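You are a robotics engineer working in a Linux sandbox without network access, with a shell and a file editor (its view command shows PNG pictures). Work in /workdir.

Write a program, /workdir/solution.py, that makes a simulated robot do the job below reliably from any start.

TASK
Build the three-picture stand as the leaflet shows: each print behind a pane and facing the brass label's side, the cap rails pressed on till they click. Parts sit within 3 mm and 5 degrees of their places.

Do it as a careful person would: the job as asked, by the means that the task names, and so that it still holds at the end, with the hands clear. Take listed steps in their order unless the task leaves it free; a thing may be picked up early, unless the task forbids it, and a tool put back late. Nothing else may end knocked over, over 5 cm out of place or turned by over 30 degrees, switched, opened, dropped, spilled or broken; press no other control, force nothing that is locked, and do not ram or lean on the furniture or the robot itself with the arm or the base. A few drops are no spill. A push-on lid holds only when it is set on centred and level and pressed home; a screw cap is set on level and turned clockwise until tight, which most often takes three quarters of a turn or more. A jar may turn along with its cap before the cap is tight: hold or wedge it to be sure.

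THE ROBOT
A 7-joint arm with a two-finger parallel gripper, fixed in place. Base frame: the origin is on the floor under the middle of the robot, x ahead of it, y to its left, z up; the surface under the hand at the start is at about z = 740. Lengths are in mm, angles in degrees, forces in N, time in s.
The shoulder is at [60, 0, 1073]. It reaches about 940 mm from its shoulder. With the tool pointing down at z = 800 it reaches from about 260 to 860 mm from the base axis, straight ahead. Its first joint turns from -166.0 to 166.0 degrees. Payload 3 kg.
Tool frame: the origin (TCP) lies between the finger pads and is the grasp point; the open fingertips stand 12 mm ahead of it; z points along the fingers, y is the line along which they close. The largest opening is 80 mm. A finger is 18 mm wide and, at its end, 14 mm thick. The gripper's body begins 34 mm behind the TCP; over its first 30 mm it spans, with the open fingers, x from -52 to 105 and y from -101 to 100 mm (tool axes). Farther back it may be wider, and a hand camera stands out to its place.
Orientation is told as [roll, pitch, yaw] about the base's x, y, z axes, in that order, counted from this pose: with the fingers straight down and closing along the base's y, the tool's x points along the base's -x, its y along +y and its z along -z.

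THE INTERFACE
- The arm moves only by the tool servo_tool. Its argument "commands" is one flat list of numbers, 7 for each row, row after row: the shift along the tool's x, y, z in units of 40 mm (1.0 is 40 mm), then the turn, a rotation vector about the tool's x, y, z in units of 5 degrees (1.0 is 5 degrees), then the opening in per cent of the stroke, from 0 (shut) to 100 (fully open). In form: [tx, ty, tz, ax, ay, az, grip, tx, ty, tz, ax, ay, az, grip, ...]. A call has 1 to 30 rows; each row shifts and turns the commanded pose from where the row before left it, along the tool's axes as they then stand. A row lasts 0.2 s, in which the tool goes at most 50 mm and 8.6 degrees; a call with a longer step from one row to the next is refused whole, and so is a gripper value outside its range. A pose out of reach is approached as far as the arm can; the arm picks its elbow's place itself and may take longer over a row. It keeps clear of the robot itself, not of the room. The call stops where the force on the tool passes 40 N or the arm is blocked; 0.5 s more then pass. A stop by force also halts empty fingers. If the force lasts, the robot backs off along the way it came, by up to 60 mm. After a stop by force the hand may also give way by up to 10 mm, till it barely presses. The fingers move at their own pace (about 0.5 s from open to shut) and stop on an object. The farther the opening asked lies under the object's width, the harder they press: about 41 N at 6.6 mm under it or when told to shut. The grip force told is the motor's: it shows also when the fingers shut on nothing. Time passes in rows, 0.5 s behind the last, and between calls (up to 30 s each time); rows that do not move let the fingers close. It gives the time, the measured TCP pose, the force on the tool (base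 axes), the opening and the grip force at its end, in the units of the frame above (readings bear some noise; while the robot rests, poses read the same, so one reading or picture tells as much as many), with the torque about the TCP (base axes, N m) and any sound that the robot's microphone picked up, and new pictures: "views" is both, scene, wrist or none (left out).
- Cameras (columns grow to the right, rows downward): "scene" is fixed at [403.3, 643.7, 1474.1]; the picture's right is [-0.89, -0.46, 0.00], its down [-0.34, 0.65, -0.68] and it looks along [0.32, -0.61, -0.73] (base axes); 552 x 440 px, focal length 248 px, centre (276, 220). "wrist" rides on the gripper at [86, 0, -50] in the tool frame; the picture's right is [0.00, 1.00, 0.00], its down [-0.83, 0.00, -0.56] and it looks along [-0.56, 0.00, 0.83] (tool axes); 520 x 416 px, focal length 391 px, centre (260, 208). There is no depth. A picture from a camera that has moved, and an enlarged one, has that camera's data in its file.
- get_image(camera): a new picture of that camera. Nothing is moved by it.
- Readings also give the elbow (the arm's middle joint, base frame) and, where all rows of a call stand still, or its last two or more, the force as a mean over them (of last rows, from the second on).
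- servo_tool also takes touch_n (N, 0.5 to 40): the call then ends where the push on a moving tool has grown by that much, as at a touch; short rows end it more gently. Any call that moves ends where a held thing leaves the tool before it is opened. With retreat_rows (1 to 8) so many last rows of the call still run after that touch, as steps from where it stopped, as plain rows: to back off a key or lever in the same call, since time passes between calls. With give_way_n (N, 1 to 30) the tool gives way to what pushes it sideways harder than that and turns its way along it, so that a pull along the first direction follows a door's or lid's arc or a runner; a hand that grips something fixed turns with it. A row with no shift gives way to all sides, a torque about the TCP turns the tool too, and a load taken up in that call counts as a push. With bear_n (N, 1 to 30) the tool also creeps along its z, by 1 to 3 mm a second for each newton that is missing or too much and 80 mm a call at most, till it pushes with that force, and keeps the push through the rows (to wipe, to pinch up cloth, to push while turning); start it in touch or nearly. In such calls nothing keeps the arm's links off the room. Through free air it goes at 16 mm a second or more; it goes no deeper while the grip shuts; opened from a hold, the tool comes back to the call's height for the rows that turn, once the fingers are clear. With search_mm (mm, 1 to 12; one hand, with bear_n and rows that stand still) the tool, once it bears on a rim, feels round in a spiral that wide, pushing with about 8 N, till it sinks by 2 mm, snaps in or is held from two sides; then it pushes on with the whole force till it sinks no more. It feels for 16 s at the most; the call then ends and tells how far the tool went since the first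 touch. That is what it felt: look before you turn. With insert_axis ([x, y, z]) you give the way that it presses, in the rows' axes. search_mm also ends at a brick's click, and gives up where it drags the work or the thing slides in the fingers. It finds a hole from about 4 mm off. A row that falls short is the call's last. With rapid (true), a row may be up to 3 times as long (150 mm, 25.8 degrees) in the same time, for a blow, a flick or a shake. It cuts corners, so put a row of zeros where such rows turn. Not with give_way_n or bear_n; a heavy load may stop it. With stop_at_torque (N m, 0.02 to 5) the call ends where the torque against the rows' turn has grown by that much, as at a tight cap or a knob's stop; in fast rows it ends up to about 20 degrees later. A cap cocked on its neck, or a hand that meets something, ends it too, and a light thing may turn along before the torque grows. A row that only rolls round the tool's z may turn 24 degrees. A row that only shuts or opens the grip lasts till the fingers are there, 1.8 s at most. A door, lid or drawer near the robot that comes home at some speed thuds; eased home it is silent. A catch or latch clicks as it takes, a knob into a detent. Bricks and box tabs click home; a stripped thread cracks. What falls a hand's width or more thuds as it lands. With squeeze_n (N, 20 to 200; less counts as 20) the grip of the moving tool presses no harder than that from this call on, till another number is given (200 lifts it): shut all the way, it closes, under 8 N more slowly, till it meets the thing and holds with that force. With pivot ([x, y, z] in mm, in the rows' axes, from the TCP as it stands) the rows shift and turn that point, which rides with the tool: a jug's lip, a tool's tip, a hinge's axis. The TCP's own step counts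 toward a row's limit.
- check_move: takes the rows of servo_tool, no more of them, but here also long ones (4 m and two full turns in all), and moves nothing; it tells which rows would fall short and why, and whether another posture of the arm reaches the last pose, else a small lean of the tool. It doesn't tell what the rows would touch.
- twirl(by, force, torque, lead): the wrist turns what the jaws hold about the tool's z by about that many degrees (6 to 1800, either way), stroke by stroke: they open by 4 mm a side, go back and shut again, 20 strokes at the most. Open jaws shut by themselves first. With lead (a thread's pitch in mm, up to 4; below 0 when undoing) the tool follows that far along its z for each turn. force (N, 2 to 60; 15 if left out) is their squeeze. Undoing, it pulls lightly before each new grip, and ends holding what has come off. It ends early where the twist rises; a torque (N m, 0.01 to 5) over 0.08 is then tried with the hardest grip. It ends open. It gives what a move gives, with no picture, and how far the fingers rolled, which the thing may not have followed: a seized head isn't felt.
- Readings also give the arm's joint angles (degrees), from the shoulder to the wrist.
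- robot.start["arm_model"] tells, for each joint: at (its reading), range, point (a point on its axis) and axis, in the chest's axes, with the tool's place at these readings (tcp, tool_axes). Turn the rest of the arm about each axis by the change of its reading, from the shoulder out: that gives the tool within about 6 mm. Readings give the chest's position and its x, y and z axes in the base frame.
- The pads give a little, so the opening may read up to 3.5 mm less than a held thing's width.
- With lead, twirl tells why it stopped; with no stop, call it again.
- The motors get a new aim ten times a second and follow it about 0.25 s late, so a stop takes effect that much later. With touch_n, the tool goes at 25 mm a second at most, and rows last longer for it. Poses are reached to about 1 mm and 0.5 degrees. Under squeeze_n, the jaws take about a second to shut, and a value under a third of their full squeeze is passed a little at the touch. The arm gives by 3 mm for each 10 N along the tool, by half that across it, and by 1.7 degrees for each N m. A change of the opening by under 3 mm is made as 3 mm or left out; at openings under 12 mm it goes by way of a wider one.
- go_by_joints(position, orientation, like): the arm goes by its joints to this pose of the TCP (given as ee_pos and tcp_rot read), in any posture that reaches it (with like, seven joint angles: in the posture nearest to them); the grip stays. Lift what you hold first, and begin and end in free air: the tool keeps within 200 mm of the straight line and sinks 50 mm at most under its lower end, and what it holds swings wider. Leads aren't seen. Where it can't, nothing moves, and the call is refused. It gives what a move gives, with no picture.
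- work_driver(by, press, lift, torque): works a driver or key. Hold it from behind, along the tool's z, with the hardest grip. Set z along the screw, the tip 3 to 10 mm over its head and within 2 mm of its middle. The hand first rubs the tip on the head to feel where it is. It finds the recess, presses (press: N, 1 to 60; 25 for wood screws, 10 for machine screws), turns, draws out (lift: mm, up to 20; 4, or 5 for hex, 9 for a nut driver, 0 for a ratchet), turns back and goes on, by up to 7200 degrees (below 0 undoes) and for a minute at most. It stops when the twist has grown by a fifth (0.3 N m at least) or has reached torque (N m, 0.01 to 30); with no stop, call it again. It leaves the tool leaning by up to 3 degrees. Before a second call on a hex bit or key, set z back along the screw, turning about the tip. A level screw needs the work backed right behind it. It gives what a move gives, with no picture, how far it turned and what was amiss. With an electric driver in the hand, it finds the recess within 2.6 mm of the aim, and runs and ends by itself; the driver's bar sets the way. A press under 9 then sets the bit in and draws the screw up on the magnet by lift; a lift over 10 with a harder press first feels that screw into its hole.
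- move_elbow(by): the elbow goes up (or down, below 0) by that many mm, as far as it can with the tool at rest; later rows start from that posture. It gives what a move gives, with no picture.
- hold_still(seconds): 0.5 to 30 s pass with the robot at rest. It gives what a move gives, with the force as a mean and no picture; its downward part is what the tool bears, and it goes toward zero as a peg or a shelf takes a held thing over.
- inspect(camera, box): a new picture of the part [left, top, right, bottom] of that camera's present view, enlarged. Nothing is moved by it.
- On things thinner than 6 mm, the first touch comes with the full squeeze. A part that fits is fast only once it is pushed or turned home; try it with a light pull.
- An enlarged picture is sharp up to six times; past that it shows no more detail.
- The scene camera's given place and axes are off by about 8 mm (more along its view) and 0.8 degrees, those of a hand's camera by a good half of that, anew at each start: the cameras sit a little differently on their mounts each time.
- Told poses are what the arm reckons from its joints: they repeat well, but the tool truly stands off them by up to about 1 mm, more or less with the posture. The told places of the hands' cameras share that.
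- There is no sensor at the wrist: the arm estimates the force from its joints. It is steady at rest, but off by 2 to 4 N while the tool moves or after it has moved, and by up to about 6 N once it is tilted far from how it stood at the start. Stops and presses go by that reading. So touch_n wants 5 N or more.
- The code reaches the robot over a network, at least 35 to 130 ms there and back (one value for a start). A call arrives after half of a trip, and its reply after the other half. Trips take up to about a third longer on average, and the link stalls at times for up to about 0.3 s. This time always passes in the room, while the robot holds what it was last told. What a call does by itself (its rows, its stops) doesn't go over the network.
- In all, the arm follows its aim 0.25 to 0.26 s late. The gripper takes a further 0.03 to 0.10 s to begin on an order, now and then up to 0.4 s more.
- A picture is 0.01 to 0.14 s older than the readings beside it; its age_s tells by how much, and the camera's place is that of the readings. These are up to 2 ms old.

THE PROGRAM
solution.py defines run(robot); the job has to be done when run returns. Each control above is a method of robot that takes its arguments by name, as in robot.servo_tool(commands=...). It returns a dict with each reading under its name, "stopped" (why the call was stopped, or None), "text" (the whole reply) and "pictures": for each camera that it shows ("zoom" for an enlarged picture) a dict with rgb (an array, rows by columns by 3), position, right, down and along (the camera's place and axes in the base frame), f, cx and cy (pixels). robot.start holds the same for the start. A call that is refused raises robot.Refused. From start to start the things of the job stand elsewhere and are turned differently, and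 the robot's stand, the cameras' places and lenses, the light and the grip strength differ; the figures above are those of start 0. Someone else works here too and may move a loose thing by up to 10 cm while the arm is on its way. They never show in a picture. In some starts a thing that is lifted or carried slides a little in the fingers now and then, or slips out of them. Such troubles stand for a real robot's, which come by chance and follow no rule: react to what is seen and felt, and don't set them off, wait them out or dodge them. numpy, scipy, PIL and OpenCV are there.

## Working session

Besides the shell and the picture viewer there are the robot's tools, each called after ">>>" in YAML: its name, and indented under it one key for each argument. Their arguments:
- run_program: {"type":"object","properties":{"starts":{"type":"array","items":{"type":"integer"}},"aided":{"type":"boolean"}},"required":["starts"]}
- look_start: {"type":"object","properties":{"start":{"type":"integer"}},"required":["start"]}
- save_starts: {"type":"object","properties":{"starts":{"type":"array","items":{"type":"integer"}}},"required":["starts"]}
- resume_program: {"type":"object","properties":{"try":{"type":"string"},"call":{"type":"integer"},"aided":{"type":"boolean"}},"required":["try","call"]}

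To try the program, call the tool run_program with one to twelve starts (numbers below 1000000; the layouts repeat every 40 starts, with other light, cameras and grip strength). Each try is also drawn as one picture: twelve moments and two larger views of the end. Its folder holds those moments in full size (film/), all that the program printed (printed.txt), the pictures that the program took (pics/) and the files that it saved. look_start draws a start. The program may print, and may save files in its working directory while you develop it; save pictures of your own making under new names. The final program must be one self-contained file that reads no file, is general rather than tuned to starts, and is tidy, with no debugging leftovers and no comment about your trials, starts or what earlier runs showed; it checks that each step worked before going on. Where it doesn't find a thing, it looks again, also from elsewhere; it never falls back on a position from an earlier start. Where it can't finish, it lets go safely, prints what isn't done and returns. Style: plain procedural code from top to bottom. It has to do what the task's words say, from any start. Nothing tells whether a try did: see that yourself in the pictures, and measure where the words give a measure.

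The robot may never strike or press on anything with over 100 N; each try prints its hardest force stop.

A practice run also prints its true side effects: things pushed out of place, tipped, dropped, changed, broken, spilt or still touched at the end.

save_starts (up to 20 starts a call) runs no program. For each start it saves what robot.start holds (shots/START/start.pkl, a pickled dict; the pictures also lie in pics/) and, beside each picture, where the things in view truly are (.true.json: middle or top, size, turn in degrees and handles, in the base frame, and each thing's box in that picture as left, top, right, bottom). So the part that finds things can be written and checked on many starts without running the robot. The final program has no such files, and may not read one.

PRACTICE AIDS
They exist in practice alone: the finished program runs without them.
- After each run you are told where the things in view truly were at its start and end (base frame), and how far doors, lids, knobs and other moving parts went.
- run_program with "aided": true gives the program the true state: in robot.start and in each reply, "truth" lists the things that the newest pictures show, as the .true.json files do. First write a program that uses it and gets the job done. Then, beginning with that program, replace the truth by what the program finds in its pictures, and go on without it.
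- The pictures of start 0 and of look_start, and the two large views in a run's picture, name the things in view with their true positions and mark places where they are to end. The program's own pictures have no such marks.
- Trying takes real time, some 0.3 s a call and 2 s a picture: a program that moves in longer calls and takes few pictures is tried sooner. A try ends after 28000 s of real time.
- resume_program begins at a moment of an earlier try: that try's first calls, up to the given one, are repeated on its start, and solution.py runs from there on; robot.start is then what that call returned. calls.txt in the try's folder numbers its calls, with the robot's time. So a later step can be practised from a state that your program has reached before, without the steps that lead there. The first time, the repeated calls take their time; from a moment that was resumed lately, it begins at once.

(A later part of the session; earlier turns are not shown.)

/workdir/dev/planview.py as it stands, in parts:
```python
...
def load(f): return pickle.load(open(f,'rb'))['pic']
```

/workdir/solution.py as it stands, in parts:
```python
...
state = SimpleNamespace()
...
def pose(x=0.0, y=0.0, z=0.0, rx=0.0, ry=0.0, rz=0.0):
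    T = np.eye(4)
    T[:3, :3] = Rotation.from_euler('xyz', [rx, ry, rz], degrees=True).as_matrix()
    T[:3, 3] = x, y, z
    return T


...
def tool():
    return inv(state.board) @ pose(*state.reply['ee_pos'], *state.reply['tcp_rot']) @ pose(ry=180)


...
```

View /workdir/runs/110_start230/film.png

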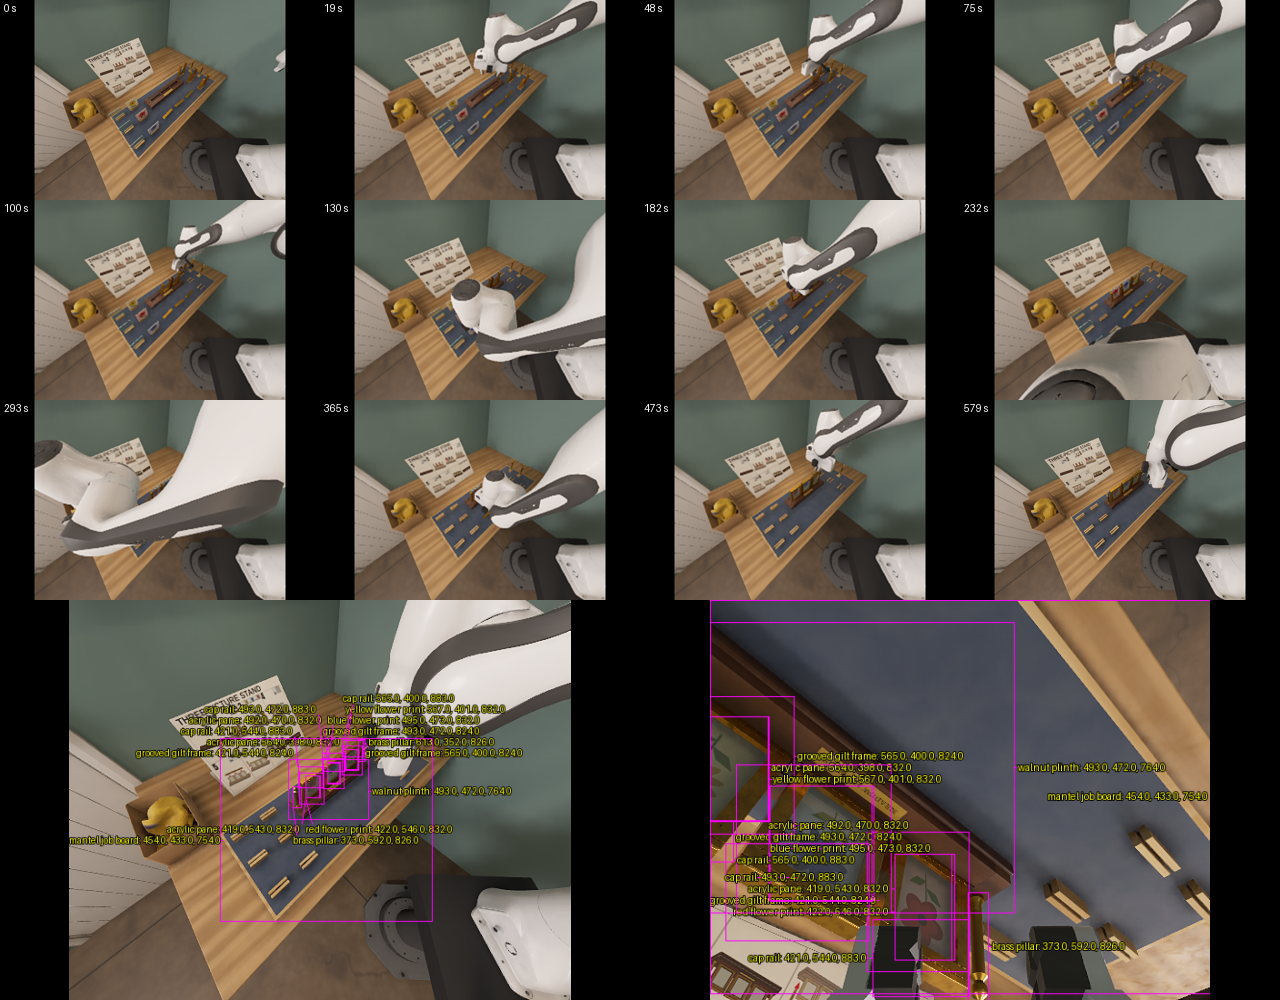

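```bash
cd /workdir && cat src/a_base.py src/b_find.py src/c_job.py > /tmp/v7.py && diff good_v6.py /tmp/v7.py | grep -v '^<' | head -330
```

```text
43,46c43,46
---
> # A sheet that has fallen is held by its side edges. It is found by its sides and its top, given from its middle.
> FALLEN = SimpleNamespace(width=73.5, opening=80, carry=230, nudge=(2.0, 1.0))
> SHEET_RIM = np.vstack([np.linspace((x, 0, -43), (x, 0, 49), 10) for x in (-37, 37)] +
>                       [np.linspace((-34, 0, 50), (34, 0, 50), 10)])
520,530c520,531
---
> def flower(pic, T):
>     """The colour of the flower on the print at the pose T, None if it shows none, and whether it is upright."""
>     heights = np.arange(24.0, 97)
>     face = plan(pic, logs(pic), T @ pose(y=-1, rx=90), np.arange(-34.0, 35), heights)
>     light = np.nan_to_num(face.sum(2))
>     red, green, blue = np.moveaxis(face - np.median(face[light >= np.percentile(light, 60)], 0), 2, 0)
>     petals = dict(red=red - green > 0.5,
>                   blue=(blue - red > 0.4) & (blue >= green),
>                   yellow=(red - blue > 0.6) & (abs(red - green) < 0.45) & (red > green))
>     colour = max(petals, key=lambda name: petals[name].mean())
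>     shares = petals[colour].mean(1)
>     return colour if shares.mean() > 0.04 else None, shares @ (heights - 52) > 0
553,554c554,559
---
> def paper_lines(pic):
>     """How plainly each pixel lies on the border of something as pale as paper, from 0 to 1."""
>     blue = logs(pic)[..., 2]
>     pale = ndimage.maximum_filter(ndimage.gaussian_filter(blue, 0.7), 5) - np.percentile(blue, 60)
>     border = ndimage.gaussian_gradient_magnitude(blue, 0.8)
>     return np.float32(np.clip(border / 0.15 - 0.2, 0, 1) * np.clip(pale / 0.2 - 1, 0, 1))
556c561,565
---
> 
> def fit_sheet(sheet, pics):
>     """The pose of a lying or leaning sheet's foot, and how well its rim shows in the pictures, from 0 to 1.
> 
>     Random poses whose rim meets a line's pixel are sifted and scattered, ever more finely.
558,560c567,572
---
>     random, count = np.random.default_rng(0), 30000
>     images = [paper_lines(pic) if sheet is PRINT else mint_lines(pic) for pic in pics]
>     rim = SHEET_RIM if sheet is PRINT else 0.98 * SHEET_RIM
>     odds = np.float64(images[0]).ravel() ** 4 + 1e-9
>     spots = np.unravel_index(random.choice(odds.size, count, p=odds / odds.sum()), images[0].shape)
>     lines = rays(pics[0], np.transpose(spots[::-1]))
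564c576
---
>     places -= turns.apply(random.choice(rim, count))
566c578
---
>         rims = places[:, None] + rim @ turns.inv().as_matrix()
571c583
---
>         scores = np.sqrt(sides).mean((0, 2)) ** 2 * (abs(rims[..., 1:] - (-115, 25)) < (245, 42)).all((1, 2))
576c588,594
---
>     T = T @ pose(rz=180 * (T[2, 1] > 0)) @ pose(0, 0.8, -50)
>     if sheet is PRINT:
>         # A print that lies on its face has most likely toppled toward the robot.
>         colour, upright = flower(pics[0], T)
>         if not (upright if colour else T[1, 2] < 0):
>             T = T @ pose(z=100, ry=180)
>     return T, scores.max()
579c597
---
> def view_sheet(sheet, u, v, z, distance):
584c602
---
>     return fit_sheet(sheet, pics)
587,588c605,606
---
> def find_fallen(sheet):
>     """The pose of a fallen sheet's foot; its y points away from the face that is up."""
591c609
---
>         T, score = view_sheet(sheet, u, v, 15, 350)
593c611
---
>             T, score = view_sheet(sheet, *at(T, [0, 0, 50]), 250)
596c614
---
>     raise Unfinished(f'the fallen {sheet.name} was not found')
608c626
---
>     if go(G, step=5, touch_n=8) or part is FALLEN and (tool() - G)[2, 3] < 2:
622c640
---
>     return feel_down(pose(z=-3) @ G, 13 if part is FALLEN else 7) - 3
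738,739c756,760
---
> def slide_in_sheet(sheet, v, slot, second):
>     """A print goes down its colour's rear groove, a pane down the front groove.
> 
>     The second sheet of a frame is let go with the fingertips just over the first.
>     """
743,744c764,765
---
>             colour, upright = flower(pic, pose(u, v))
>             if not (colour and upright):
750,753c771,774
---
>         groove = GROOVE_V if sheet is PRINT else -GROOVE_V
>         z = SHEET_TOP + FINGERTIP + 6 if second else GROOVE_FLOOR + sheet.held_at
>         source, target = hand(u, v, sheet.held_at), hand(slot, groove, z)
>         if move_part(sheet, source, target, POST_TOP + sheet.held_at - z) and in_groove(slot, groove):
769,770c790,791
---
> def edge_grip(length, bite, side, lean):
>     """A grip on a sheet's side edges, with the tool's pose from the sheet's foot.
772,773c793,794
---
>     It is `length` from the foot, reaches `bite` past the sheet and leans toward its top. The side is 1 if the
>     hand's camera is toward the foot, else -1. A good grip is firm and high enough to stand the sheet up.
775,783c796,807
---
>     held = hand(0, 0, length, -90 * side, (90 - lean) * side) @ pose(z=bite + 1 - FINGERTIP)
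>     good = 70 < length < 90 and bite > 3 and lean > -20
>     cost = abs(length - 80) / 8 + abs(lean - 30 * good) / 10 - 2 * bite - side - 5 * good
>     return SimpleNamespace(length=length, side=side, lean=lean, held=held, good=good, cost=cost)
> 
> 
> def best_edge_grip(T):
>     """The best grip on the fallen sheet at the pose T, or None if there is no room for any."""
>     floor = min(0, at(T @ pose(z=50), SHEET_RIM)[:, 2].min() - 1) - 1.5
>     ways = [edge_grip(*way) for way in product(range(8, 95, 2), (6, 3, 0), (1, -1), range(-20, 41, 10))]
>     ways = [way for way in ways if room_for(T @ way.held, FALLEN.opening, floor)]
>     return min(ways, key=lambda way: way.cost, default=None)
786,787c810,811
---
> def push_sheet(T):
>     """Push a fallen sheet that can't be gripped up onto what it rests on, by the lowest edge within reach."""
799c823
---
>     raise Unfinished('the fingers find no room beside the fallen sheet')
802,803c826,827
---
> def stand_up(sheet, way):
>     """Turn the held sheet upright and stand it in its near holder; tell whether it went in.
805c829
---
>     The hand tips as far as it can. For the rest, the sheet turns in the fingers with its foot against the holder.
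807c831
---
>     foot, tilt = pose(sheet.u, ROWS[0] + HOLDER_SIDE + 1, HOLDER_TOP / 2), way.lean - 52
810c834
---
>     travel(pose(0, 6, 30) @ swing[0], FALLEN.carry)
815c839,845
---
>     if holding() and seat(FALLEN, pose(sheet.u, ROWS[0]) @ held, HOLDER_TOP, 5):
>         let_go(FALLEN)
>         return True
>     if holding():
>         raise Unfinished(f'the fallen {sheet.name} does not go into the near holder')
>     return False
> 
816a847,853
> def lay_down(way):
>     """Lay the held sheet across the two near holders, where there is room for a good grip."""
>     middle = pose((PRINT.u + PANE.u) / 2, ROWS[0], HOLDER_TOP + 3, -90, 0, 90 * way.side)
>     G = middle @ pose(z=-50) @ way.held
>     travel(pose(z=25) @ G)
>     feel_down(G)
>     let_go(FALLEN)
818,820c855,873
---
> 
> def face_print():
>     """Turn the print in the near holder round if it shows its back; give its pose and whether it is upright."""
>     v = ROWS[0]
>     for _ in range(TRIES):
>         u, pic = find_in_holder(PRINT, v)
>         colour, upright = flower(pic, pose(u, v))
>         if colour:
>             return pose(u, v), upright
>         move_part(PRINT, hand(u, v, PRINT.held_at, -1), hand(PRINT.u, v, PRINT.held_at, -180), HOLDER_TOP)
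>     raise Unfinished('the print could not be turned to show its flower')
> 
> 
> def recover(sheet):
>     """Bring a fallen sheet back into its near holder.
> 
>     After a poor grip, or if it is a print and comes to stand on its head, it is laid down and taken afresh.
>     """
>     unturned = hand(-250, -130, FALLEN.carry)
822,823c875,876
---
>         T = find_fallen(sheet)
>         way = best_edge_grip(T)
825c878
---
>             push_sheet(T)
827,840c880,891
---
>         taken = take(FALLEN, T @ way.held)
>         travel(unturned, FALLEN.carry)
>         if taken and way.good and stand_up(sheet, way):
>             travel(unturned)
>             T, upright = face_print() if sheet is PRINT else (T, True)
>             if upright:
>                 return
>             way = edge_grip(70, 6, 1, 40)
>             take(FALLEN, T @ way.held)
>             travel(unturned, FALLEN.carry)
>         if holding():
>             lay_down(way)
842c893
---
>     raise Unfinished(f'the fallen {sheet.name} could not be picked up')
845,852c896,900
---
> def slide_in_sheets():
>     """First the prints, then the panes. A sheet that has fallen is fetched last, when the holders are empty."""
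>     waiting = [(PRINT, v, None, False) for v in ROWS] + [(PANE, v, slot, False) for v, slot in zip(ROWS, SLOTS)]
>     for _ in range(len(waiting) + TRIES):
>         sheet, v, slot, fallen = waiting.pop(0)
854c902,904
---
>             if fallen:
>                 recover(sheet)
>             slide_in_sheet(sheet, v, slot, second=fallen or sheet is PANE)
856c906
---
>             waiting.append((sheet, ROWS[0], slot, True))
859c909
---
>     raise Unfinished('the sheets could not be brought into their grooves')
961c1011
---
>     to_do = ['frames', 'prints and panes', 'cap rails', 'pillars']
968,972c1018,1019
---
>         slide_in_sheets()
>         to_do.remove('prints and panes')
```

```bash
cd /workdir && cat dev/pcyc.py && cat dev/hooks.py && wc -l runs/109_start*/printed.txt
```

```text
def carry_and_drop(G, rng, last=3):
    here = aimed(); up = pose(z=240 - here[2, 3]) @ here; goal = pose(z=240 - G[2, 3]) @ G
    rows = []
    for A, B in ((here, up), (up, goal)):
        shift = at(inv(A), B[:3, 3]); n = int(np.ceil(np.linalg.norm(shift) / 40)); rows += [np.r_[shift / 40 / n, 0, 0, 0]] * n
    k = int(rng.integers(4, max(6, min(8, len(rows) - last))))
    state.reply = state.robot.servo_tool(commands=[float(x) for i, r in enumerate(rows[:k + 3]) for x in (*r, 0 if i < k else 12)], views='none')
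    state.aim = state.board @ tool(); state.grip = 12
    return k
_rng = []; _seat0 = seat; _count = [0]; _line = []
def rng():
    if not _rng: _rng.append(np.random.default_rng(int(state.board[0, 3] * 100) + SEED)); _rng.append(_rng[0].integers(1, 3))
    return _rng[0]
def seat(part, G, depth, across):
    if part is PRINT and abs(G[0, 3]) < 150:
        _count[0] += 1; rng()
        if _count[0] == _rng[1]:
            _line.append(f'drop{carry_and_drop(G, rng())}'); return False
    return _seat0(part, G, depth, across)
def say(name, text):
    f = globals()[name]
    def g(*a, **k):
        r = f(*a, **k); t = text(a, r)
        if t: _line.append(t); log('  ##', t)
        return r
    globals()[name] = g
say('find_fallen', lambda a, r: f'at{at(r, [0, 0, 50]).round().astype(int)}{r[:3, 2].round(1)}')
say('best_edge_grip', lambda a, r: f'g({r.length},{r.lean},{r.side},{"G" if r.good else "p"})' if r else 'NOGRIP')
say('take', lambda a, r: a[0] is FALLEN and f"take{int(r)}/{state.reply['gripper_width']}")
say('stand_up', lambda a, r: f'up{int(r)}')
say('lay_down', lambda a, r: 'laid')
say('face_print', lambda a, r: f'faced{int(r[1])}')
say('move_part', lambda a, r: abs(abs(yaw_of(a[2])) - 180) < 1 and f'round{int(r)}')
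def flush(word):
    print(word, ' '.join(_line), '|', *[n[:60] for n in _notes if 'thud' not in n and ' lower ' not in n][:4], 'nudges', sum(' lower ' in n for n in _notes)); _line.clear(); _notes.clear()
_rec = recover
def recover(sheet):
    try:
        _notes.clear(); _rec(sheet); flush('OK')
        for k in range(CYCLES if sheet is PRINT else 0):
            u, _ = find_in_holder(PRINT, ROWS[0]); take(PRINT, hand(u, ROWS[0], 70))
            w = rng().choice([-165, -165, -55]); turn = rng().choice([0, 0, -180]) if k else -180
            go(hand(-265, -165, 140), hand(-265, w, 140, turn / 2), hand(-265, w, 140, turn), hand(-265, w, 95, turn))
            _line.append(f'drop{carry_and_drop(hand(rng().choice(SLOTS), 2.2, 103, turn), rng())}')
            travel(hand(-250, -130, 240, -90))
            try: find_in_holder(PRINT, w)
            except Missing: _notes.clear(); _rec(sheet); flush('OK')
            else:
                flush('IN HOLDER')
                if w != ROWS[0]: move_part(PRINT, hand(find_in_holder(PRINT, w)[0], w, 70), hand(-265, -165, 70), 20)
                face_print()
    except Unfinished:
        flush('FAIL'); raise
def close_frame(slot): raise Unfinished('enough')
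CYCLES = 3; SEED = 0


# ======== dev hooks
import pickle, time
np.set_printoptions(suppress=True, linewidth=200, precision=1)
_log = open('log.txt', 'w'); _n = [0]; _truth = [None]; _tag = ['']; _notes = []; _calls = [0]; _joints = []
def numbers(T): return np.r_[T[:3, 3], Rotation.from_matrix(T[:3, :3]).as_euler('xyz', degrees=True)]
def log(*a): print(f"[{state.reply['t']:.0f} #{_calls[0]}]", *a, file=_log, flush=True)
def _fmt(x):
    if isinstance(x, np.ndarray) and x.shape == (4, 4): return str(numbers(x @ pose(rx=180) if x[2, 2] < 0 else x))
    if isinstance(x, SimpleNamespace): return getattr(x, 'name', 'fallen')
    if isinstance(x, dict): return 'pic'
    if isinstance(x, np.ndarray) and x.size > 8: return 'arr'
    if isinstance(x, (tuple, list)): return '(' + ', '.join(map(_fmt, x)) + ')'
    if isinstance(x, (float, np.floating)): return f'{x:.2f}'
    return str(x)
def _things():
    T = _truth[0]['things'] if isinstance(_truth[0], dict) else _truth[0]
    return [(t['name'], np.r_[at(inv(state.board), t['centre']), (t['yaw']-yaw_of(state.board)+135) % 180-135, t.get('tilt', 0)]) for t in T or [] if 'centre' in t and 'yaw' in t]
class _Robot:
    def __init__(s, r): s.r = r; s.start = r.start; s.Refused = r.Refused
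    def __getattr__(s, name):
        def call(**kw):
            r = getattr(s.r, name)(**kw); _calls[0] += 1
            if 'joint angles' in r: _joints.append(np.r_[r['t'], r['joint angles']])
            if r.get('pictures'): _truth[0] = r.get('truth')
            if name == 'servo_tool':
                extra = [l[:90] for l in r['text'].split('\n') if not l.startswith(('t:', 'ee_pos', 'tcp_rot', 'wrist_force', 'moment', 'gripper_w', 'finger_f', 'joint', 'elbow', 'chest', 'mean force', 'stops so far'))]
                extra = [e for e in extra if 'as much as was asked' not in e]
                if extra:
                    log('      !!', extra)
                    if not all('snap' in e for e in extra): _notes.append(f"t{r['t']:.0f} {_tag[0]} {[e[:60] for e in extra]}")
                    if 'left the tool' in r['text']:
                        state.reply = r; _notes.append(f"   LOST at {_fmt(tool())}")
            return r
        return call
_look = look
def look(around=None):
    pic = _look(around); _n[0] += 1
    if DUMP: pickle.dump(dict(pic=pic, mount=state.mount, board=state.board, tool=tool(), truth=_truth[0]), open(f'd{_n[0]:03d}_{_tag[0]}.pkl', 'wb'))
    return pic
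def _wrap(name):
    f = globals()[name]
    def g(*a, **k):
        if name in ('measure_plinth', 'stand_frame', 'slide_in_sheet', 'close_frame', 'stand_pillar'): _tag[0] = name.split('_')[-1]; log('>>', name, *map(_fmt, a))
        r = f(*a, **k)
        more = ''
        if name in ('take', 'lower', 'grip', 'feel_down', 'press_home', 'push_clear'): more = f"tool {_fmt(tool())} F {state.board[:3, :3].T @ state.reply['wrist_force']} w {state.reply['gripper_width']}"
        if name == 'match_edges' and _truth[0]:
            n, t = min(_things(), key=lambda t: np.linalg.norm(t[1][:2] - r[0][:2, 3])); more = f'd{_n[0]:03d} truth {n} {t}'
        if name == 'measure_plinth': more = f'{_fmt(state.board)} mount {_fmt(inv(pose(86, 0, -50, -34.15, 0, 90)) @ state.mount)}'
        if name == 'match_edges': a = a[1:2]
        if name != 'feel_down' or a[1:]: log('  ', name, *map(_fmt, a), '->', _fmt(r), more)
        if name in ('take', 'seat', 'bring_nearer', 'press_home') and not r or name == 'push_clear' or name == 'lower' and r > 3: _notes.append(f"t{state.reply['t']:.0f} {_tag[0]} {name} {_fmt(r)}")
        return r
    globals()[name] = g
for _name in 'feel_down measure_plinth stand_frame slide_in_sheet close_frame stand_pillar take lower seat match_edges flower stands in_groove press_home push_clear bring_nearer'.split(): _wrap(_name)
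_run = run
def run(robot):
    _run(_Robot(robot))
    J = np.array(_joints); np.save('joints.npy', J); print('J', J[:, 1:].min(0).round().astype(int), J[:, 1:].max(0).round().astype(int))
    if _notes: print(*_notes[:14], sep='\n')
DUMP = True
_find_board = find_board
def find_board():
    B = _find_board()
    if LEAFLET and _calls[0] < 3:
        pic = dict(state.robot.start['pictures']['scene']); pic['pose'] = pose(*pic['position'])
        pic['pose'][:3, :3] = np.array([pic['right'], pic['down'], pic['along']]).T
        p = pixels(pic, at(B, [(u, v, z) for u in (-220, 220) for v in (140, 330) for z in (0, 200)]))
        lo, hi = np.clip(p.min(0), 0, [500, 400]), np.clip(p.max(0), 40, [552, 440])
        z = state.robot.inspect(camera='scene', box=[int(x) for x in (*lo, *hi)])['pictures']['zoom']
        cv2.imwrite('leaflet.png', np.asarray(z['rgb'])[..., ::-1])
    return B
LEAFLET = False
   5 runs/109_start200/printed.txt
   9 runs/109_start202/printed.txt
   6 runs/109_start204/printed.txt
   4 runs/109_start206/printed.txt
  24 total
```

```bash
cd /workdir && cat runs/109_start206/printed.txt | cut -c1-700; echo; awk '/drop|##|!!|>>|take|seat/' runs/109_start206/log.txt | cut -c1-210 | sed -n 25,110p
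```

```text
OK drop6 at[-170  -62   21][0.  0.9 0.4] g(58,0,1,p) take1/73.0 laid at[-320 -164   21][ 1. -0. -0.] g(80,20,-1,G) take0/80.2 at[-324 -211    1][-1. -0.  0.] g(62,0,1,p) take1/73.0 laid at[-320 -165   22][-1. -0.  0.] g(80,30,1,G) take1/73.3 up1 faced1 | t390 sheet ['out of reach, approached as far as the arm can: t392 sheet ['out of reach, approached as far as the arm can: t417 sheet ['stopped in row 4: the force on the tool passed  t427 sheet take False nudges 3
FAIL drop4 at[-265 -222    6][-0.  -1.  -0.3] g(72,10,1,G) take0/80.2 at[-265 -222    6][-0.  -1.  -0.3] g(72,10,1,G) take0/80.2 at[-265 -221    7][-0.  -1.  -0.3] g(72,10,1,G) take0/80.2 at[-265 -222    8][-0.  -0.9 -0.3] g(72,10,1,G) take0/80.2 at[-264 -222    9][-0.  -0.9 -0.3] g(74,10,1,G) take0/79.8 at[-265 -222    7][-0.  -1.  -0.3] g(72,10,1,G) take0/79.8 at[-265 -222    6][-0.  -1.  -0.3] g(72,10,1,G) take0/79.8 at[-265 -222    6][-0.  -1.  -0.3] g(74,10,1,G) take0/79.8 | t623 sheet ['out of reach, approached as far as the arm can: t624 sheet ['out of reach, approached as far as the arm can: t625 sheet ['out of reach, approached as far as the arm can: t626 sheet ['out of reach, appro
Stopped: the fallen print could not be picked up. Not done: prints and panes, cap rails, pillars.
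J [ -30  -34  -54   83 -160    0 -210] [164  80 148 174  69  93 118]

[265 #172] >> slide_in_sheet pane -55 0
[281 #182]    take pane [-375.2  -55.    70.    -0.     0.     0. ] -> True tool [-375.5  -55.7   95.    -0.     0.3   -0.2] F [ 0.6  1.1 -1.5] w 1.5
[292 #186]    seat pane [  0.   -2.2 151.   -0.    0.    0. ] 45 2 -> True 
[298 #191] >> slide_in_sheet pane 55 102
[314 #202]    take pane [-375.4   55.    70.    -0.     0.     0. ] -> True tool [-375.2   55.4   94.7    0.1    0.    -0.1] F [ 0.1 -1.4  1. ] w 1.5
[325 #206]    seat pane [102.   -2.2 151.   -0.    0.    0. ] 45 2 -> True 
[359 #230]   ## at[-170  -62   21][0.  0.9 0.4]
[359 #230]   ## g(58,0,1,p)
[371 #235]    take fallen [-170.   -56.9   29.     0.6   24.   -91.2] -> True tool [-170.2  -56.8   53.5    0.2   23.9  -91.6] F [ 1.  -0.2 -1.6] w 73.0
[371 #235]   ## take1/73.0
[382 #240]   ## laid
[385 #243]       !! ['out of reach, approached as far as the arm can: row 12 (row 12: the arm would meet the rob']
[391 #246]       !! ['out of reach, approached as far as the arm can: row 2 (row 2: the arm would meet the robot']
[410 #260]   ## at[-320 -164   21][ 1. -0. -0.]
[410 #260]   ## g(80,20,-1,G)
[416 #262]       !! ['stopped in row 4: the force on the tool passed its limit at 40 N (the readings are from af']
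[427 #267]    take fallen [-288.7 -164.3   25.7    0.1   20.3   -0.1] -> False tool [-273.5 -163.8   68.    -0.3   20.3    0. ] F [-0.1  0.7 -1.1] w 80.2
[427 #267]   ## take0/80.2
[432 #271]       !! ['out of reach, approached as far as the arm can: row 12 (row 12: the arm would meet the rob']
[436 #274]       !! ['out of reach, approached as far as the arm can: row 2 (row 2: the arm would meet the robot']
[456 #288]   ## at[-324 -211    1][-1. -0.  0.]
[456 #288]   ## g(62,0,1,p)
[470 #293]    take fallen [-335.6 -211.4   12.6    0.3    0.6    0. ] -> True tool [-335.4 -211.6   37.7    0.6    0.5   -0.1] F [ 0.7 -0.6 -0.6] w 73.0
[470 #293]   ## take1/73.0
[478 #298]   ## laid
[508 #318]   ## at[-320 -165   22][-1. -0.  0.]
[508 #318]   ## g(80,30,1,G)
[519 #322]    take fallen [-352.7 -165.4   26.1    0.5  -29.6   -0. ] -> True tool [-353.1 -165.5   50.5    0.7  -29.5   -0.3] F [ 1.4 -0.5  0.1] w 73.3
[519 #322]   ## take1/73.3
[548 #335]    seat fallen [-265.  -169.2   83.8   -0.    41.   -90. ] 20 5 -> True 
[549 #337]       !! ['out of reach, approached as far as the arm can: row 1 (row 1: the arm would meet the robot']
[550 #337]   ## up1
[561 #342]   ## faced1
[564 #347]       !! ['stopped in row 15: the force on the tool passed its limit at 41 N (the readings are from a']
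[568 #347]    take print [-265.2 -165.    70.    -0.     0.     0. ] -> False tool [-266.  -138.2  111.1   -0.6    0.1    0.4] F [ 0.5 -1.   3.4] w 26.2
[575 #349]       !! ['heard: thud']
[581 #352]       !! ['out of reach, approached as far as the arm can: row 4 (row 4: the arm would meet the robot']
[587 #358]       !! ['out of reach, approached as far as the arm can: row 3 (row 3: the arm would meet the robot']
[615 #379]   ## at[-265 -222    6][-0.  -1.  -0.3]
[615 #379]   ## g(72,10,1,G)
[615 #380]       !! ['out of reach, approached as far as the arm can: row 20 (row 20: joint 1, 7 at its end (1 i']
[623 #381]       !! ['out of reach, approached as far as the arm can: row 1 (row 1: joint 1, 7 at its end (1 is ']
[624 #382]       !! ['out of reach, approached as far as the arm can: row 1 (row 1: joint 1, 7 at its end (1 is ']
[625 #383]       !! ['out of reach, approached as far as the arm can: row 1 (row 1: joint 1, 7 at its end (1 is ']
[626 #384]       !! ['out of reach, approached as far as the arm can: row 1 (row 1: joint 1, 7 at its end (1 is ']
[626 #385]       !! ['out of reach, approached as far as the arm can: row 1 (row 1: joint 1, 7 at its end (1 is ']
[627 #386]       !! ['out of reach, approached as far as the arm can: row 1 (row 1: joint 1, 7 at its end (1 is ']
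[628 #387]       !! ['out of reach, approached as far as the arm can: row 1 (row 1: joint 1, 7 at its end (1 is ']
[628 #388]       !! ['out of reach, approached as far as the arm can: row 1 (row 1: joint 1, 7 at its end (1 is ']
[629 #389]       !! ['out of reach, approached as far as the arm can: row 1 (row 1: joint 1, 7 at its end (1 is ']
[633 #392]       !! ['out of reach, approached as far as the arm can: row 1 (row 1: the arm would meet the robot']
[634 #392]    take fallen [-265.1 -245.2    4.1    0.6  -27.7   89.4] -> False tool [-209.4 -191.8  143.3    3.6  -19.6  118.4] F [-0.1  0.6 -1.2] w 80.2
[634 #392]   ## take0/80.2
[665 #413]   ## at[-265 -222    6][-0.  -1.  -0.3]
[665 #413]   ## g(72,10,1,G)
[674 #415]       !! ['out of reach, approached as far as the arm can: row 1 (row 1: joint 1, 7 at its end (1 is ']
[674 #416]       !! ['out of reach, approached as far as the arm can: row 1 (row 1: joint 1, 7 at its end (1 is ']
[675 #417]       !! ['out of reach, approached as far as the arm can: row 1 (row 1: joint 1, 7 at its end (1 is ']
[676 #418]       !! ['out of reach, approached as far as the arm can: row 1 (row 1: joint 1, 7 at its end (1 is ']
[677 #419]       !! ['out of reach, approached as far as the arm can: row 1 (row 1: joint 1, 7 at its end (1 is ']
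[678 #420]       !! ['out of reach, approached as far as the arm can: row 1 (row 1: joint 1, 7 at its end (1 is ']
[678 #421]       !! ['out of reach, approached as far as the arm can: row 1 (row 1: joint 1, 7 at its end (1 is ']
[679 #422]       !! ['out of reach, approached as far as the arm can: row 1 (row 1: joint 1, 7 at its end (1 is ']
[680 #423]       !! ['out of reach, approached as far as the arm can: row 1 (row 1: joint 1, 7 at its end (1 is ']
[683 #426]       !! ['out of reach, approached as far as the arm can: row 1 (row 1: the arm would meet the robot']
[684 #426]    take fallen [-265.  -245.     4.2    0.8  -27.6   89.5] -> False tool [-210.3 -191.3  142.7    3.8  -19.2  118.1] F [ 0.8 -0.2 -1.2] w 80.2
[684 #426]   ## take0/80.2
[716 #447]   ## at[-265 -221    7][-0.  -1.  -0.3]
[716 #447]   ## g(72,10,1,G)
[716 #448]       !! ['out of reach, approached as far as the arm can: row 22 (row 22: the arm would meet the rob']
[724 #449]       !! ["stopped in row 1: the arm was blocked (arm near the robot's body); the commanded pose is n"]
[725 #450]       !! ['out of reach, approached as far as the arm can: row 4 (row 4: the arm would meet the robot']
[726 #451]       !! ['out of reach, approached as far as the arm can: row 1 (row 1: the arm would meet the robot']
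[727 #452]       !! ['out of reach, approached as far as the arm can: row 1 (row 1: the arm would meet the robot']
[728 #453]       !! ['out of reach, approached as far as the arm can: row 1 (row 1: the arm would meet the robot']
[729 #454]       !! ['out of reach, approached as far as the arm can: row 1 (row 1: the arm would meet the robot']
[730 #455]       !! ['out of reach, approached as far as the arm can: row 1 (row 1: the arm would meet the robot']
[734 #458]    take fallen [-265.1 -244.5    5.2   -0.1  -27.3   89.6] -> False tool [-208.2 -207.   185.7    2.1  -19.6  115.7] F [-1.6 -0.8 -0.9] w 80.2
[734 #458]   ## take0/80.2
[766 #479]   ## at[-265 -222    8][-0.  -0.9 -0.3]
[766 #479]   ## g(72,10,1,G)
[774 #481]       !! ['out of reach, approached as far as the arm can: row 4 (row 4: the arm would meet the robot']
[776 #482]       !! ['out of reach, approached as far as the arm can: row 1 (row 1: the arm would meet the robot']
[777 #483]       !! ['out of reach, approached as far as the arm can: row 1 (row 1: the arm would meet the robot']
[778 #484]       !! ['out of reach, approached as far as the arm can: row 1 (row 1: the arm would meet the robot']
[781 #486]       !! ['out of reach, approached as far as the arm can: row 1 (row 1: the arm would meet the robot']
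```

View /workdir/runs/109_start206/film.png

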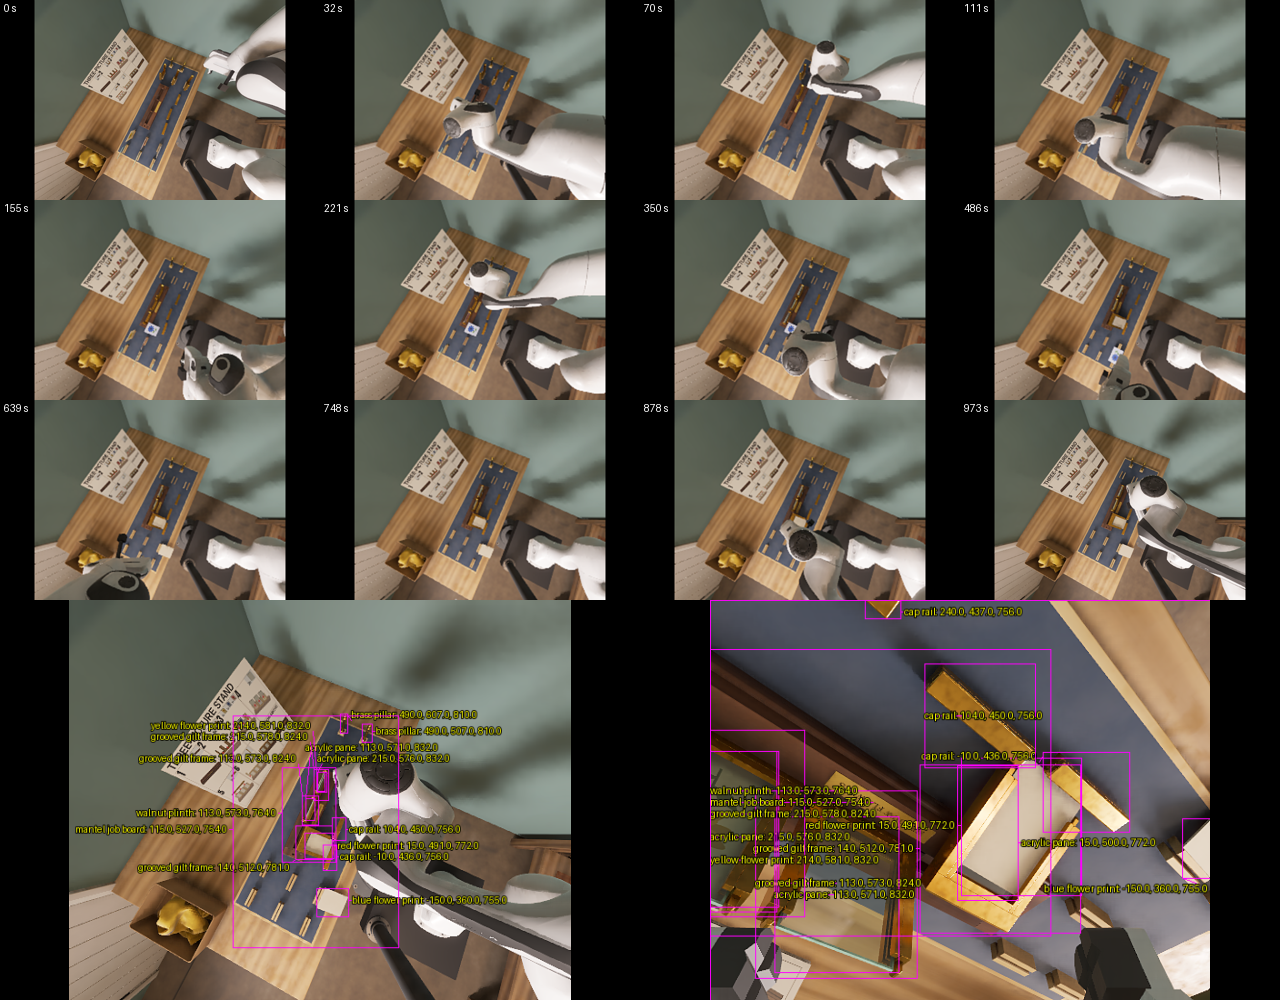

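```bash
cd /workdir && python3 -c "
import numpy as np
np.set_printoptions(suppress=True, linewidth=200, precision=0)
J=np.load('runs/109_start206/joints.npy')
for r in J[(J[:,0]>325)&(J[:,0]<440)]: print(r)
"; grep -n -A3 -B3 "#26[0-7]\]" runs/109_start206/log.txt | cut -c1-220; ls runs/109_start206 | head -80
```

```text
[325.  26.  35.  52. 114. -37.  49. -81.]
[326.  26.  35.  52. 114. -37.  49. -81.]
[327.  22.  30.  57. 114. -32.  53. -84.]
[331.  39.  25.  41. 104. -19.  68.  -2.]
[332.  39.  25.  41. 104. -19.  68.  -2.]
[333.  46.  23.  33. 105. -15.  67.  -5.]
[337.   5.  12. 116. 135. -14.  51.  41.]
[338.   5.  12. 116. 135. -14.  51.  41.]
[341.  64.  16.  65. 119. -18.  55.  98.]
[342.  64.  16.  65. 119. -18.  55.  98.]
[345.  11.  28. 102. 133. -32.  57.  -7.]
[346.  11.  28. 102. 133. -32.  57.  -7.]
[350.  21.  14.  82. 140. -21.  40.  29.]
[351.  21.  14.  82. 140. -21.  40.  29.]
[353.  45.  13.  63. 134. -18.  41.  81.]
[354.  45.  13.  63. 134. -18.  41.  80.]
[358.  16.  27.  82. 136. -38.  47. -14.]
[359.  16.  27.  82. 136. -38.  47. -14.]
[365.  59.  28.  36. 134. -97.  16.  93.]
[366.  59.  28.  36. 134. -97.  16.  94.]
[ 368.   61.   37.   34.  128. -104.   19.   98.]
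[ 370.   61.   37.   34.  128. -104.   19.   98.]
[371.  60.  33.  35. 130. -98.  18.  93.]
[376.  58.  -4.  55. 136.   6.  46. -71.]
[378.  80.  29.  38. 135. -39.  27. -29.]
[380.  84.  32.  34. 133. -43.  25. -26.]
[381.  84.  32.  34. 133. -43.  25. -26.]
[382.  77.  26.  42. 136. -36.  29. -32.]
[384.  52.  -5.  61. 136.   7.  46. -72.]
[385.  52.  -5.  61. 136.   6.  46. -71.]
[390. 146.  -6. -27. 136.  -3.  49.  21.]
[391. 146.  -6. -27. 136.  -3.  49.  20.]
[392. 146.  -6. -27. 136.  -3.  49.  20.]
[393. 146.  -6. -27. 136.  -3.  49.  20.]
[ 397.  128.   13.  -24.  114.    7.   54. -101.]
[ 398.  128.   13.  -24.  114.    7.   54. -101.]
[401. 129.  -2. -24. 146.  -2.  36. -44.]
[402. 129.  -2. -24. 146.  -1.  36. -45.]
[405. 127.  -5. -16. 149.  -2.  35.  11.]
[406. 127.  -5. -16. 149.  -2.  35.  11.]
[409. 118.   4. -14. 138.   2.  38. -99.]
[410. 118.   4. -14. 138.   2.  38. -99.]
[ 416.  115.   28.  -12.  120.   25.   51. -157.]
[ 417.  116.   24.  -11.  126.   31.   44. -146.]
[ 422.  120.   24.    1.  138.   69.   18. -124.]
[ 422.  120.   24.    0.  138.   68.   19. -124.]
[ 424.  122.   23.   -1.  138.   64.   20. -120.]
[ 426.  122.   23.   -2.  138.   61.   22. -118.]
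[ 427.  121.   17.   -3.  142.   59.   22. -117.]
[430. 115.  -2.  -1. 136.  -0.  46. -67.]
[431. 115.  -2.  -1. 136.   0.  46. -67.]
[432. 115.  -2.  -1. 136.   0.  46. -67.]
[436. 152.  -6. -32. 135.  -4.  50.  21.]
[436. 151.  -6. -32. 135.  -4.  50.  20.]
[438. 151.  -6. -32. 135.  -4.  50.  20.]
[438. 151.  -6. -32. 135.  -4.  50.  20.]
89-[385 #243]       !! ['out of reach, approached as far as the arm can: row 12 (row 12: the arm would meet the rob']
90-[391 #246]       !! ['out of reach, approached as far as the arm can: row 2 (row 2: the arm would meet the robot']
91-[398 #251]    flower pic [-370.1 -163.9   21.2  -90.     0.   -90.1] -> (blue, False) 
92:[410 #260]    flower pic [-270.4 -164.3   20.9  -89.7   -0.1   89.9] -> (None, False) 
93:[410 #260]   ## at[-320 -164   21][ 1. -0. -0.]
94:[410 #260]   ## g(80,20,-1,G)
95:[416 #262]       !! ['stopped in row 4: the force on the tool passed its limit at 40 N (the readings are from af']
96:[427 #267]    take fallen [-288.7 -164.3   25.7    0.1   20.3   -0.1] -> False tool [-273.5 -163.8   68.    -0.3   20.3    0. ] F [-0.1  0.7 -1.1] w 80.2
97:[427 #267]   ## take0/80.2
98-[432 #271]       !! ['out of reach, approached as far as the arm can: row 12 (row 12: the arm would meet the rob']
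99-[436 #274]       !! ['out of reach, approached as far as the arm can: row 2 (row 2: the arm would meet the robot']
100-[443 #279]    flower pic [-336.2 -273.8    4.    88.6    0.     0.6] -> (blue, True) 
calls.txt
d001_plinth.pkl
d002_plinth.pkl
d003_plinth.pkl
d004_plinth.pkl
d005_plinth.pkl
d006_plinth.pkl
d007_plinth.pkl
d008_plinth.pkl
d009_plinth.pkl
d010_frame.pkl
d011_frame.pkl
d012_frame.pkl
d013_sheet.pkl
d014_sheet.pkl
d015_sheet.pkl
d016_sheet.pkl
d017_sheet.pkl
d018_sheet.pkl
d019_sheet.pkl
d020_sheet.pkl
d021_sheet.pkl
d022_sheet.pkl
d023_sheet.pkl
d024_sheet.pkl
d025_sheet.pkl
d026_sheet.pkl
d027_sheet.pkl
d028_sheet.pkl
d029_sheet.pkl
d030_sheet.pkl
d031_sheet.pkl
d032_sheet.pkl
d033_sheet.pkl
d034_sheet.pkl
d035_sheet.pkl
d036_sheet.pkl
d037_sheet.pkl
d038_sheet.pkl
d039_sheet.pkl
d040_sheet.pkl
d041_sheet.pkl
d042_sheet.pkl
d043_sheet.pkl
d044_sheet.pkl
d045_sheet.pkl
d046_sheet.pkl
d047_sheet.pkl
d048_sheet.pkl
d049_sheet.pkl
d050_sheet.pkl
d051_sheet.pkl
d052_sheet.pkl
d053_sheet.pkl
d054_sheet.pkl
d055_sheet.pkl
d056_sheet.pkl
d057_sheet.pkl
d058_sheet.pkl
d059_sheet.pkl
d060_sheet.pkl
d061_sheet.pkl
d062_sheet.pkl
d063_sheet.pkl
d064_sheet.pkl
d065_sheet.pkl
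d066_sheet.pkl
d067_sheet.pkl
d068_sheet.pkl
d069_sheet.pkl
d070_sheet.pkl
d071_sheet.pkl
d072_sheet.pkl
d073_sheet.pkl
d074_sheet.pkl
d075_sheet.pkl
d076_sheet.pkl
d077_sheet.pkl
d078_sheet.pkl
d079_sheet.pkl
```

```bash
cd /workdir && ls -d runs/*/log.txt | wc -l; grep -c "out of reach" runs/*/log.txt | grep -v ":0" | tail -70 | tr '\n' ' '; echo; grep -h "out of reach" runs/*/log.txt | sed 's/.*!! //; s/[0-9]\+/N/g' | sort | uniq -c | sort -rn | head
```

```text
236
runs/015_start6/log.txt:2 runs/030_start18/log.txt:4 runs/031_start6/log.txt:1 runs/033_start46/log.txt:1 runs/039_start26/log.txt:5 runs/040_start86/log.txt:1 runs/052_start126/log.txt:1 runs/076_start145/log.txt:30 runs/077_start144/log.txt:22 runs/085_start145/log.txt:14 runs/087_start144/log.txt:1 runs/090_start140/log.txt:1 runs/095_start147/log.txt:6 runs/096_start147/log.txt:5 runs/098_start148/log.txt:1 runs/099_start148/log.txt:39 runs/106_start201/log.txt:9 runs/106_start206/log.txt:1 runs/109_start200/log.txt:6 runs/109_start202/log.txt:24 runs/109_start204/log.txt:1 runs/109_start206/log.txt:84 
    123 ['out of reach, approached as far as the arm can: row N (row N: the arm would meet the robot']
     62 ['out of reach, approached as far as the arm can: row N (row N: joint N, N at its end (N is ']
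     31 ['out of reach, approached as far as the arm can: row N (row N: joint N at its end (N is at ']
     20 ['out of reach, approached as far as the arm can: row N (row N: the arm is stretched; short ']
     10 ['out of reach, approached as far as the arm can: row N (row N: the arm would meet the rob']
      6 ['out of reach, approached as far as the arm can: row N (row N: joint N at its end (N is a']
      3 ['out of reach, approached as far as the arm can: row N (row N: joint N, N at its end (N i']
      2 ['out of reach, approached as far as the arm can: row N (row N: the arm would meet the robot', 'the forearm leant on something, up to N N']
      2 ["out of reach, approached as far as the arm can: row N (row N: the arm would meet the robot's body; short by N.N mm and N.N degrees)"]
```

```bash
cd /workdir && cat > dev/reach.py <<'EOF'


def run(robot):
    state.robot, state.reply, state.grip, state.clicked = robot, robot.start, 100, False
    state.board, state.mount = np.eye(4), pose(86, 0, -50, -34.15, 0, 90)
    state.aim = tool()
    np.set_printoptions(suppress=True, precision=1)
    p0 = tool()[:3, 3]
    print('start', p0)
    def call(rows):
        r = robot.servo_tool(commands=[float(x) for row in rows for x in (*row, 100)], views='none')
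        state.reply = r
        print(repr(r['stopped']), '|', [l for l in r['text'].split('\n') if 'reach' in l or 'stop' in l], r['ee_pos'], r['t'])
    call([[0, 0, -1, 0, 0, 0]] * 3)
    call([[-1, 0, 0, 0, 0, 0]] * 16 + [[1, 0, 0, 0, 0, 0]] * 6)
    call([[0, 0, 0, 0, 0, 0]] * 2)
    call([[1, 0, 0, 0, 0, 0]] * 3)
    call([[1, 0, 0, 0, 0, 0]] * 16 + [[-1, 0, 0, 0, 0, 0]] * 6)
    call([[0, 0, 0, 0, 0, 0]] * 2)
    call([[-1, 0, 0, 0, 0, 0]] * 3)
EOF
cat good_v6.py dev/reach.py > solution.py
```

```text
(no output)
```

>>> run_program:
  starts: [0]
  aided: true

```text
start 0: the program ran to its end; ended at 15 s after 7 calls; force stops 0; side effects: none; picture: runs/111_start0/film.png
truly, at the start (base frame, mm): grooved gilt frame middle [737.0, -180.0, 808.0], turned -90.0 degrees; red flower print middle [628.0, 350.0, 799.0], turned -90.0 degrees; acrylic pane middle [738.0, 460.0, 799.0], turned -90.0 degrees; grooved gilt frame middle [627.0, -180.0, 808.0], turned -90.0 degrees; blue flower print middle [518.0, 350.0, 799.0], turned -90.0 degrees; acrylic pane middle [628.0, 460.0, 799.0], turned -90.0 degrees; grooved gilt frame middle [517.0, -180.0, 808.0], turned -90.0 degrees; yellow flower print middle [738.0, 350.0, 799.0], turned -90.0 degrees; acrylic pane middle [518.0, 460.0, 799.0], turned -90.0 degrees; brass pillar middle [707.0, -290.0, 810.0], turned -90.0 degrees; brass pillar middle [607.0, -290.0, 810.0], turned -90.0 degrees; cap rail middle [528.0, 216.0, 756.0], turned 107.0 degrees; cap rail middle [539.0, 64.0, 756.0], turned 57.0 degrees; cap rail middle [532.0, -58.0, 756.0], turned -38.0 degrees; mantel job board middle [627.0, 85.0, 754.0], turned -90.0 degrees; walnut plinth middle [682.0, 85.0, 764.0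], turned -90.0 degrees
truly, at the end (base frame, mm): grooved gilt frame middle [737.0, -180.0, 808.0], turned -90.0 degrees; red flower print middle [628.0, 350.0, 799.0], turned -90.0 degrees; acrylic pane middle [738.0, 460.0, 799.0], turned -90.0 degrees; grooved gilt frame middle [627.0, -180.0, 808.0], turned -90.0 degrees; blue flower print middle [518.0, 350.0, 799.0], turned -90.0 degrees; acrylic pane middle [628.0, 460.0, 799.0], turned -90.0 degrees; grooved gilt frame middle [517.0, -180.0, 808.0], turned -90.0 degrees; yellow flower print middle [738.0, 350.0, 799.0], turned -90.0 degrees; acrylic pane middle [518.0, 460.0, 799.0], turned -90.0 degrees; brass pillar middle [707.0, -290.0, 810.0], turned -90.0 degrees; brass pillar middle [607.0, -290.0, 810.0], turned -90.0 degrees; cap rail middle [528.0, 216.0, 756.0], turned 107.0 degrees; cap rail middle [539.0, 64.0, 756.0], turned 57.0 degrees; cap rail middle [532.0, -58.0, 756.0], turned -38.0 degrees
start [ 443.2 -197.8 1018.1]
None | [] [442.5, -197.5, 1138.2] 1.2
None | ['out of reach, approached as far as the arm can: row 9 (row 9: the arm is stretched; short by 16.0 mm and 0.0 degrees)'] [787.4, -198.0, 1136.4] 3.9
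None | [] [787.4, -197.4, 1137.8] 4.9
None | [] [667.3, -197.3, 1138.0] 7.5
None | [] [267.4, -197.6, 1137.6] 12.5
None | [] [267.6, -197.7, 1137.7] 14.2
None | [] [387.4, -197.3, 1138.0] 15.4
```

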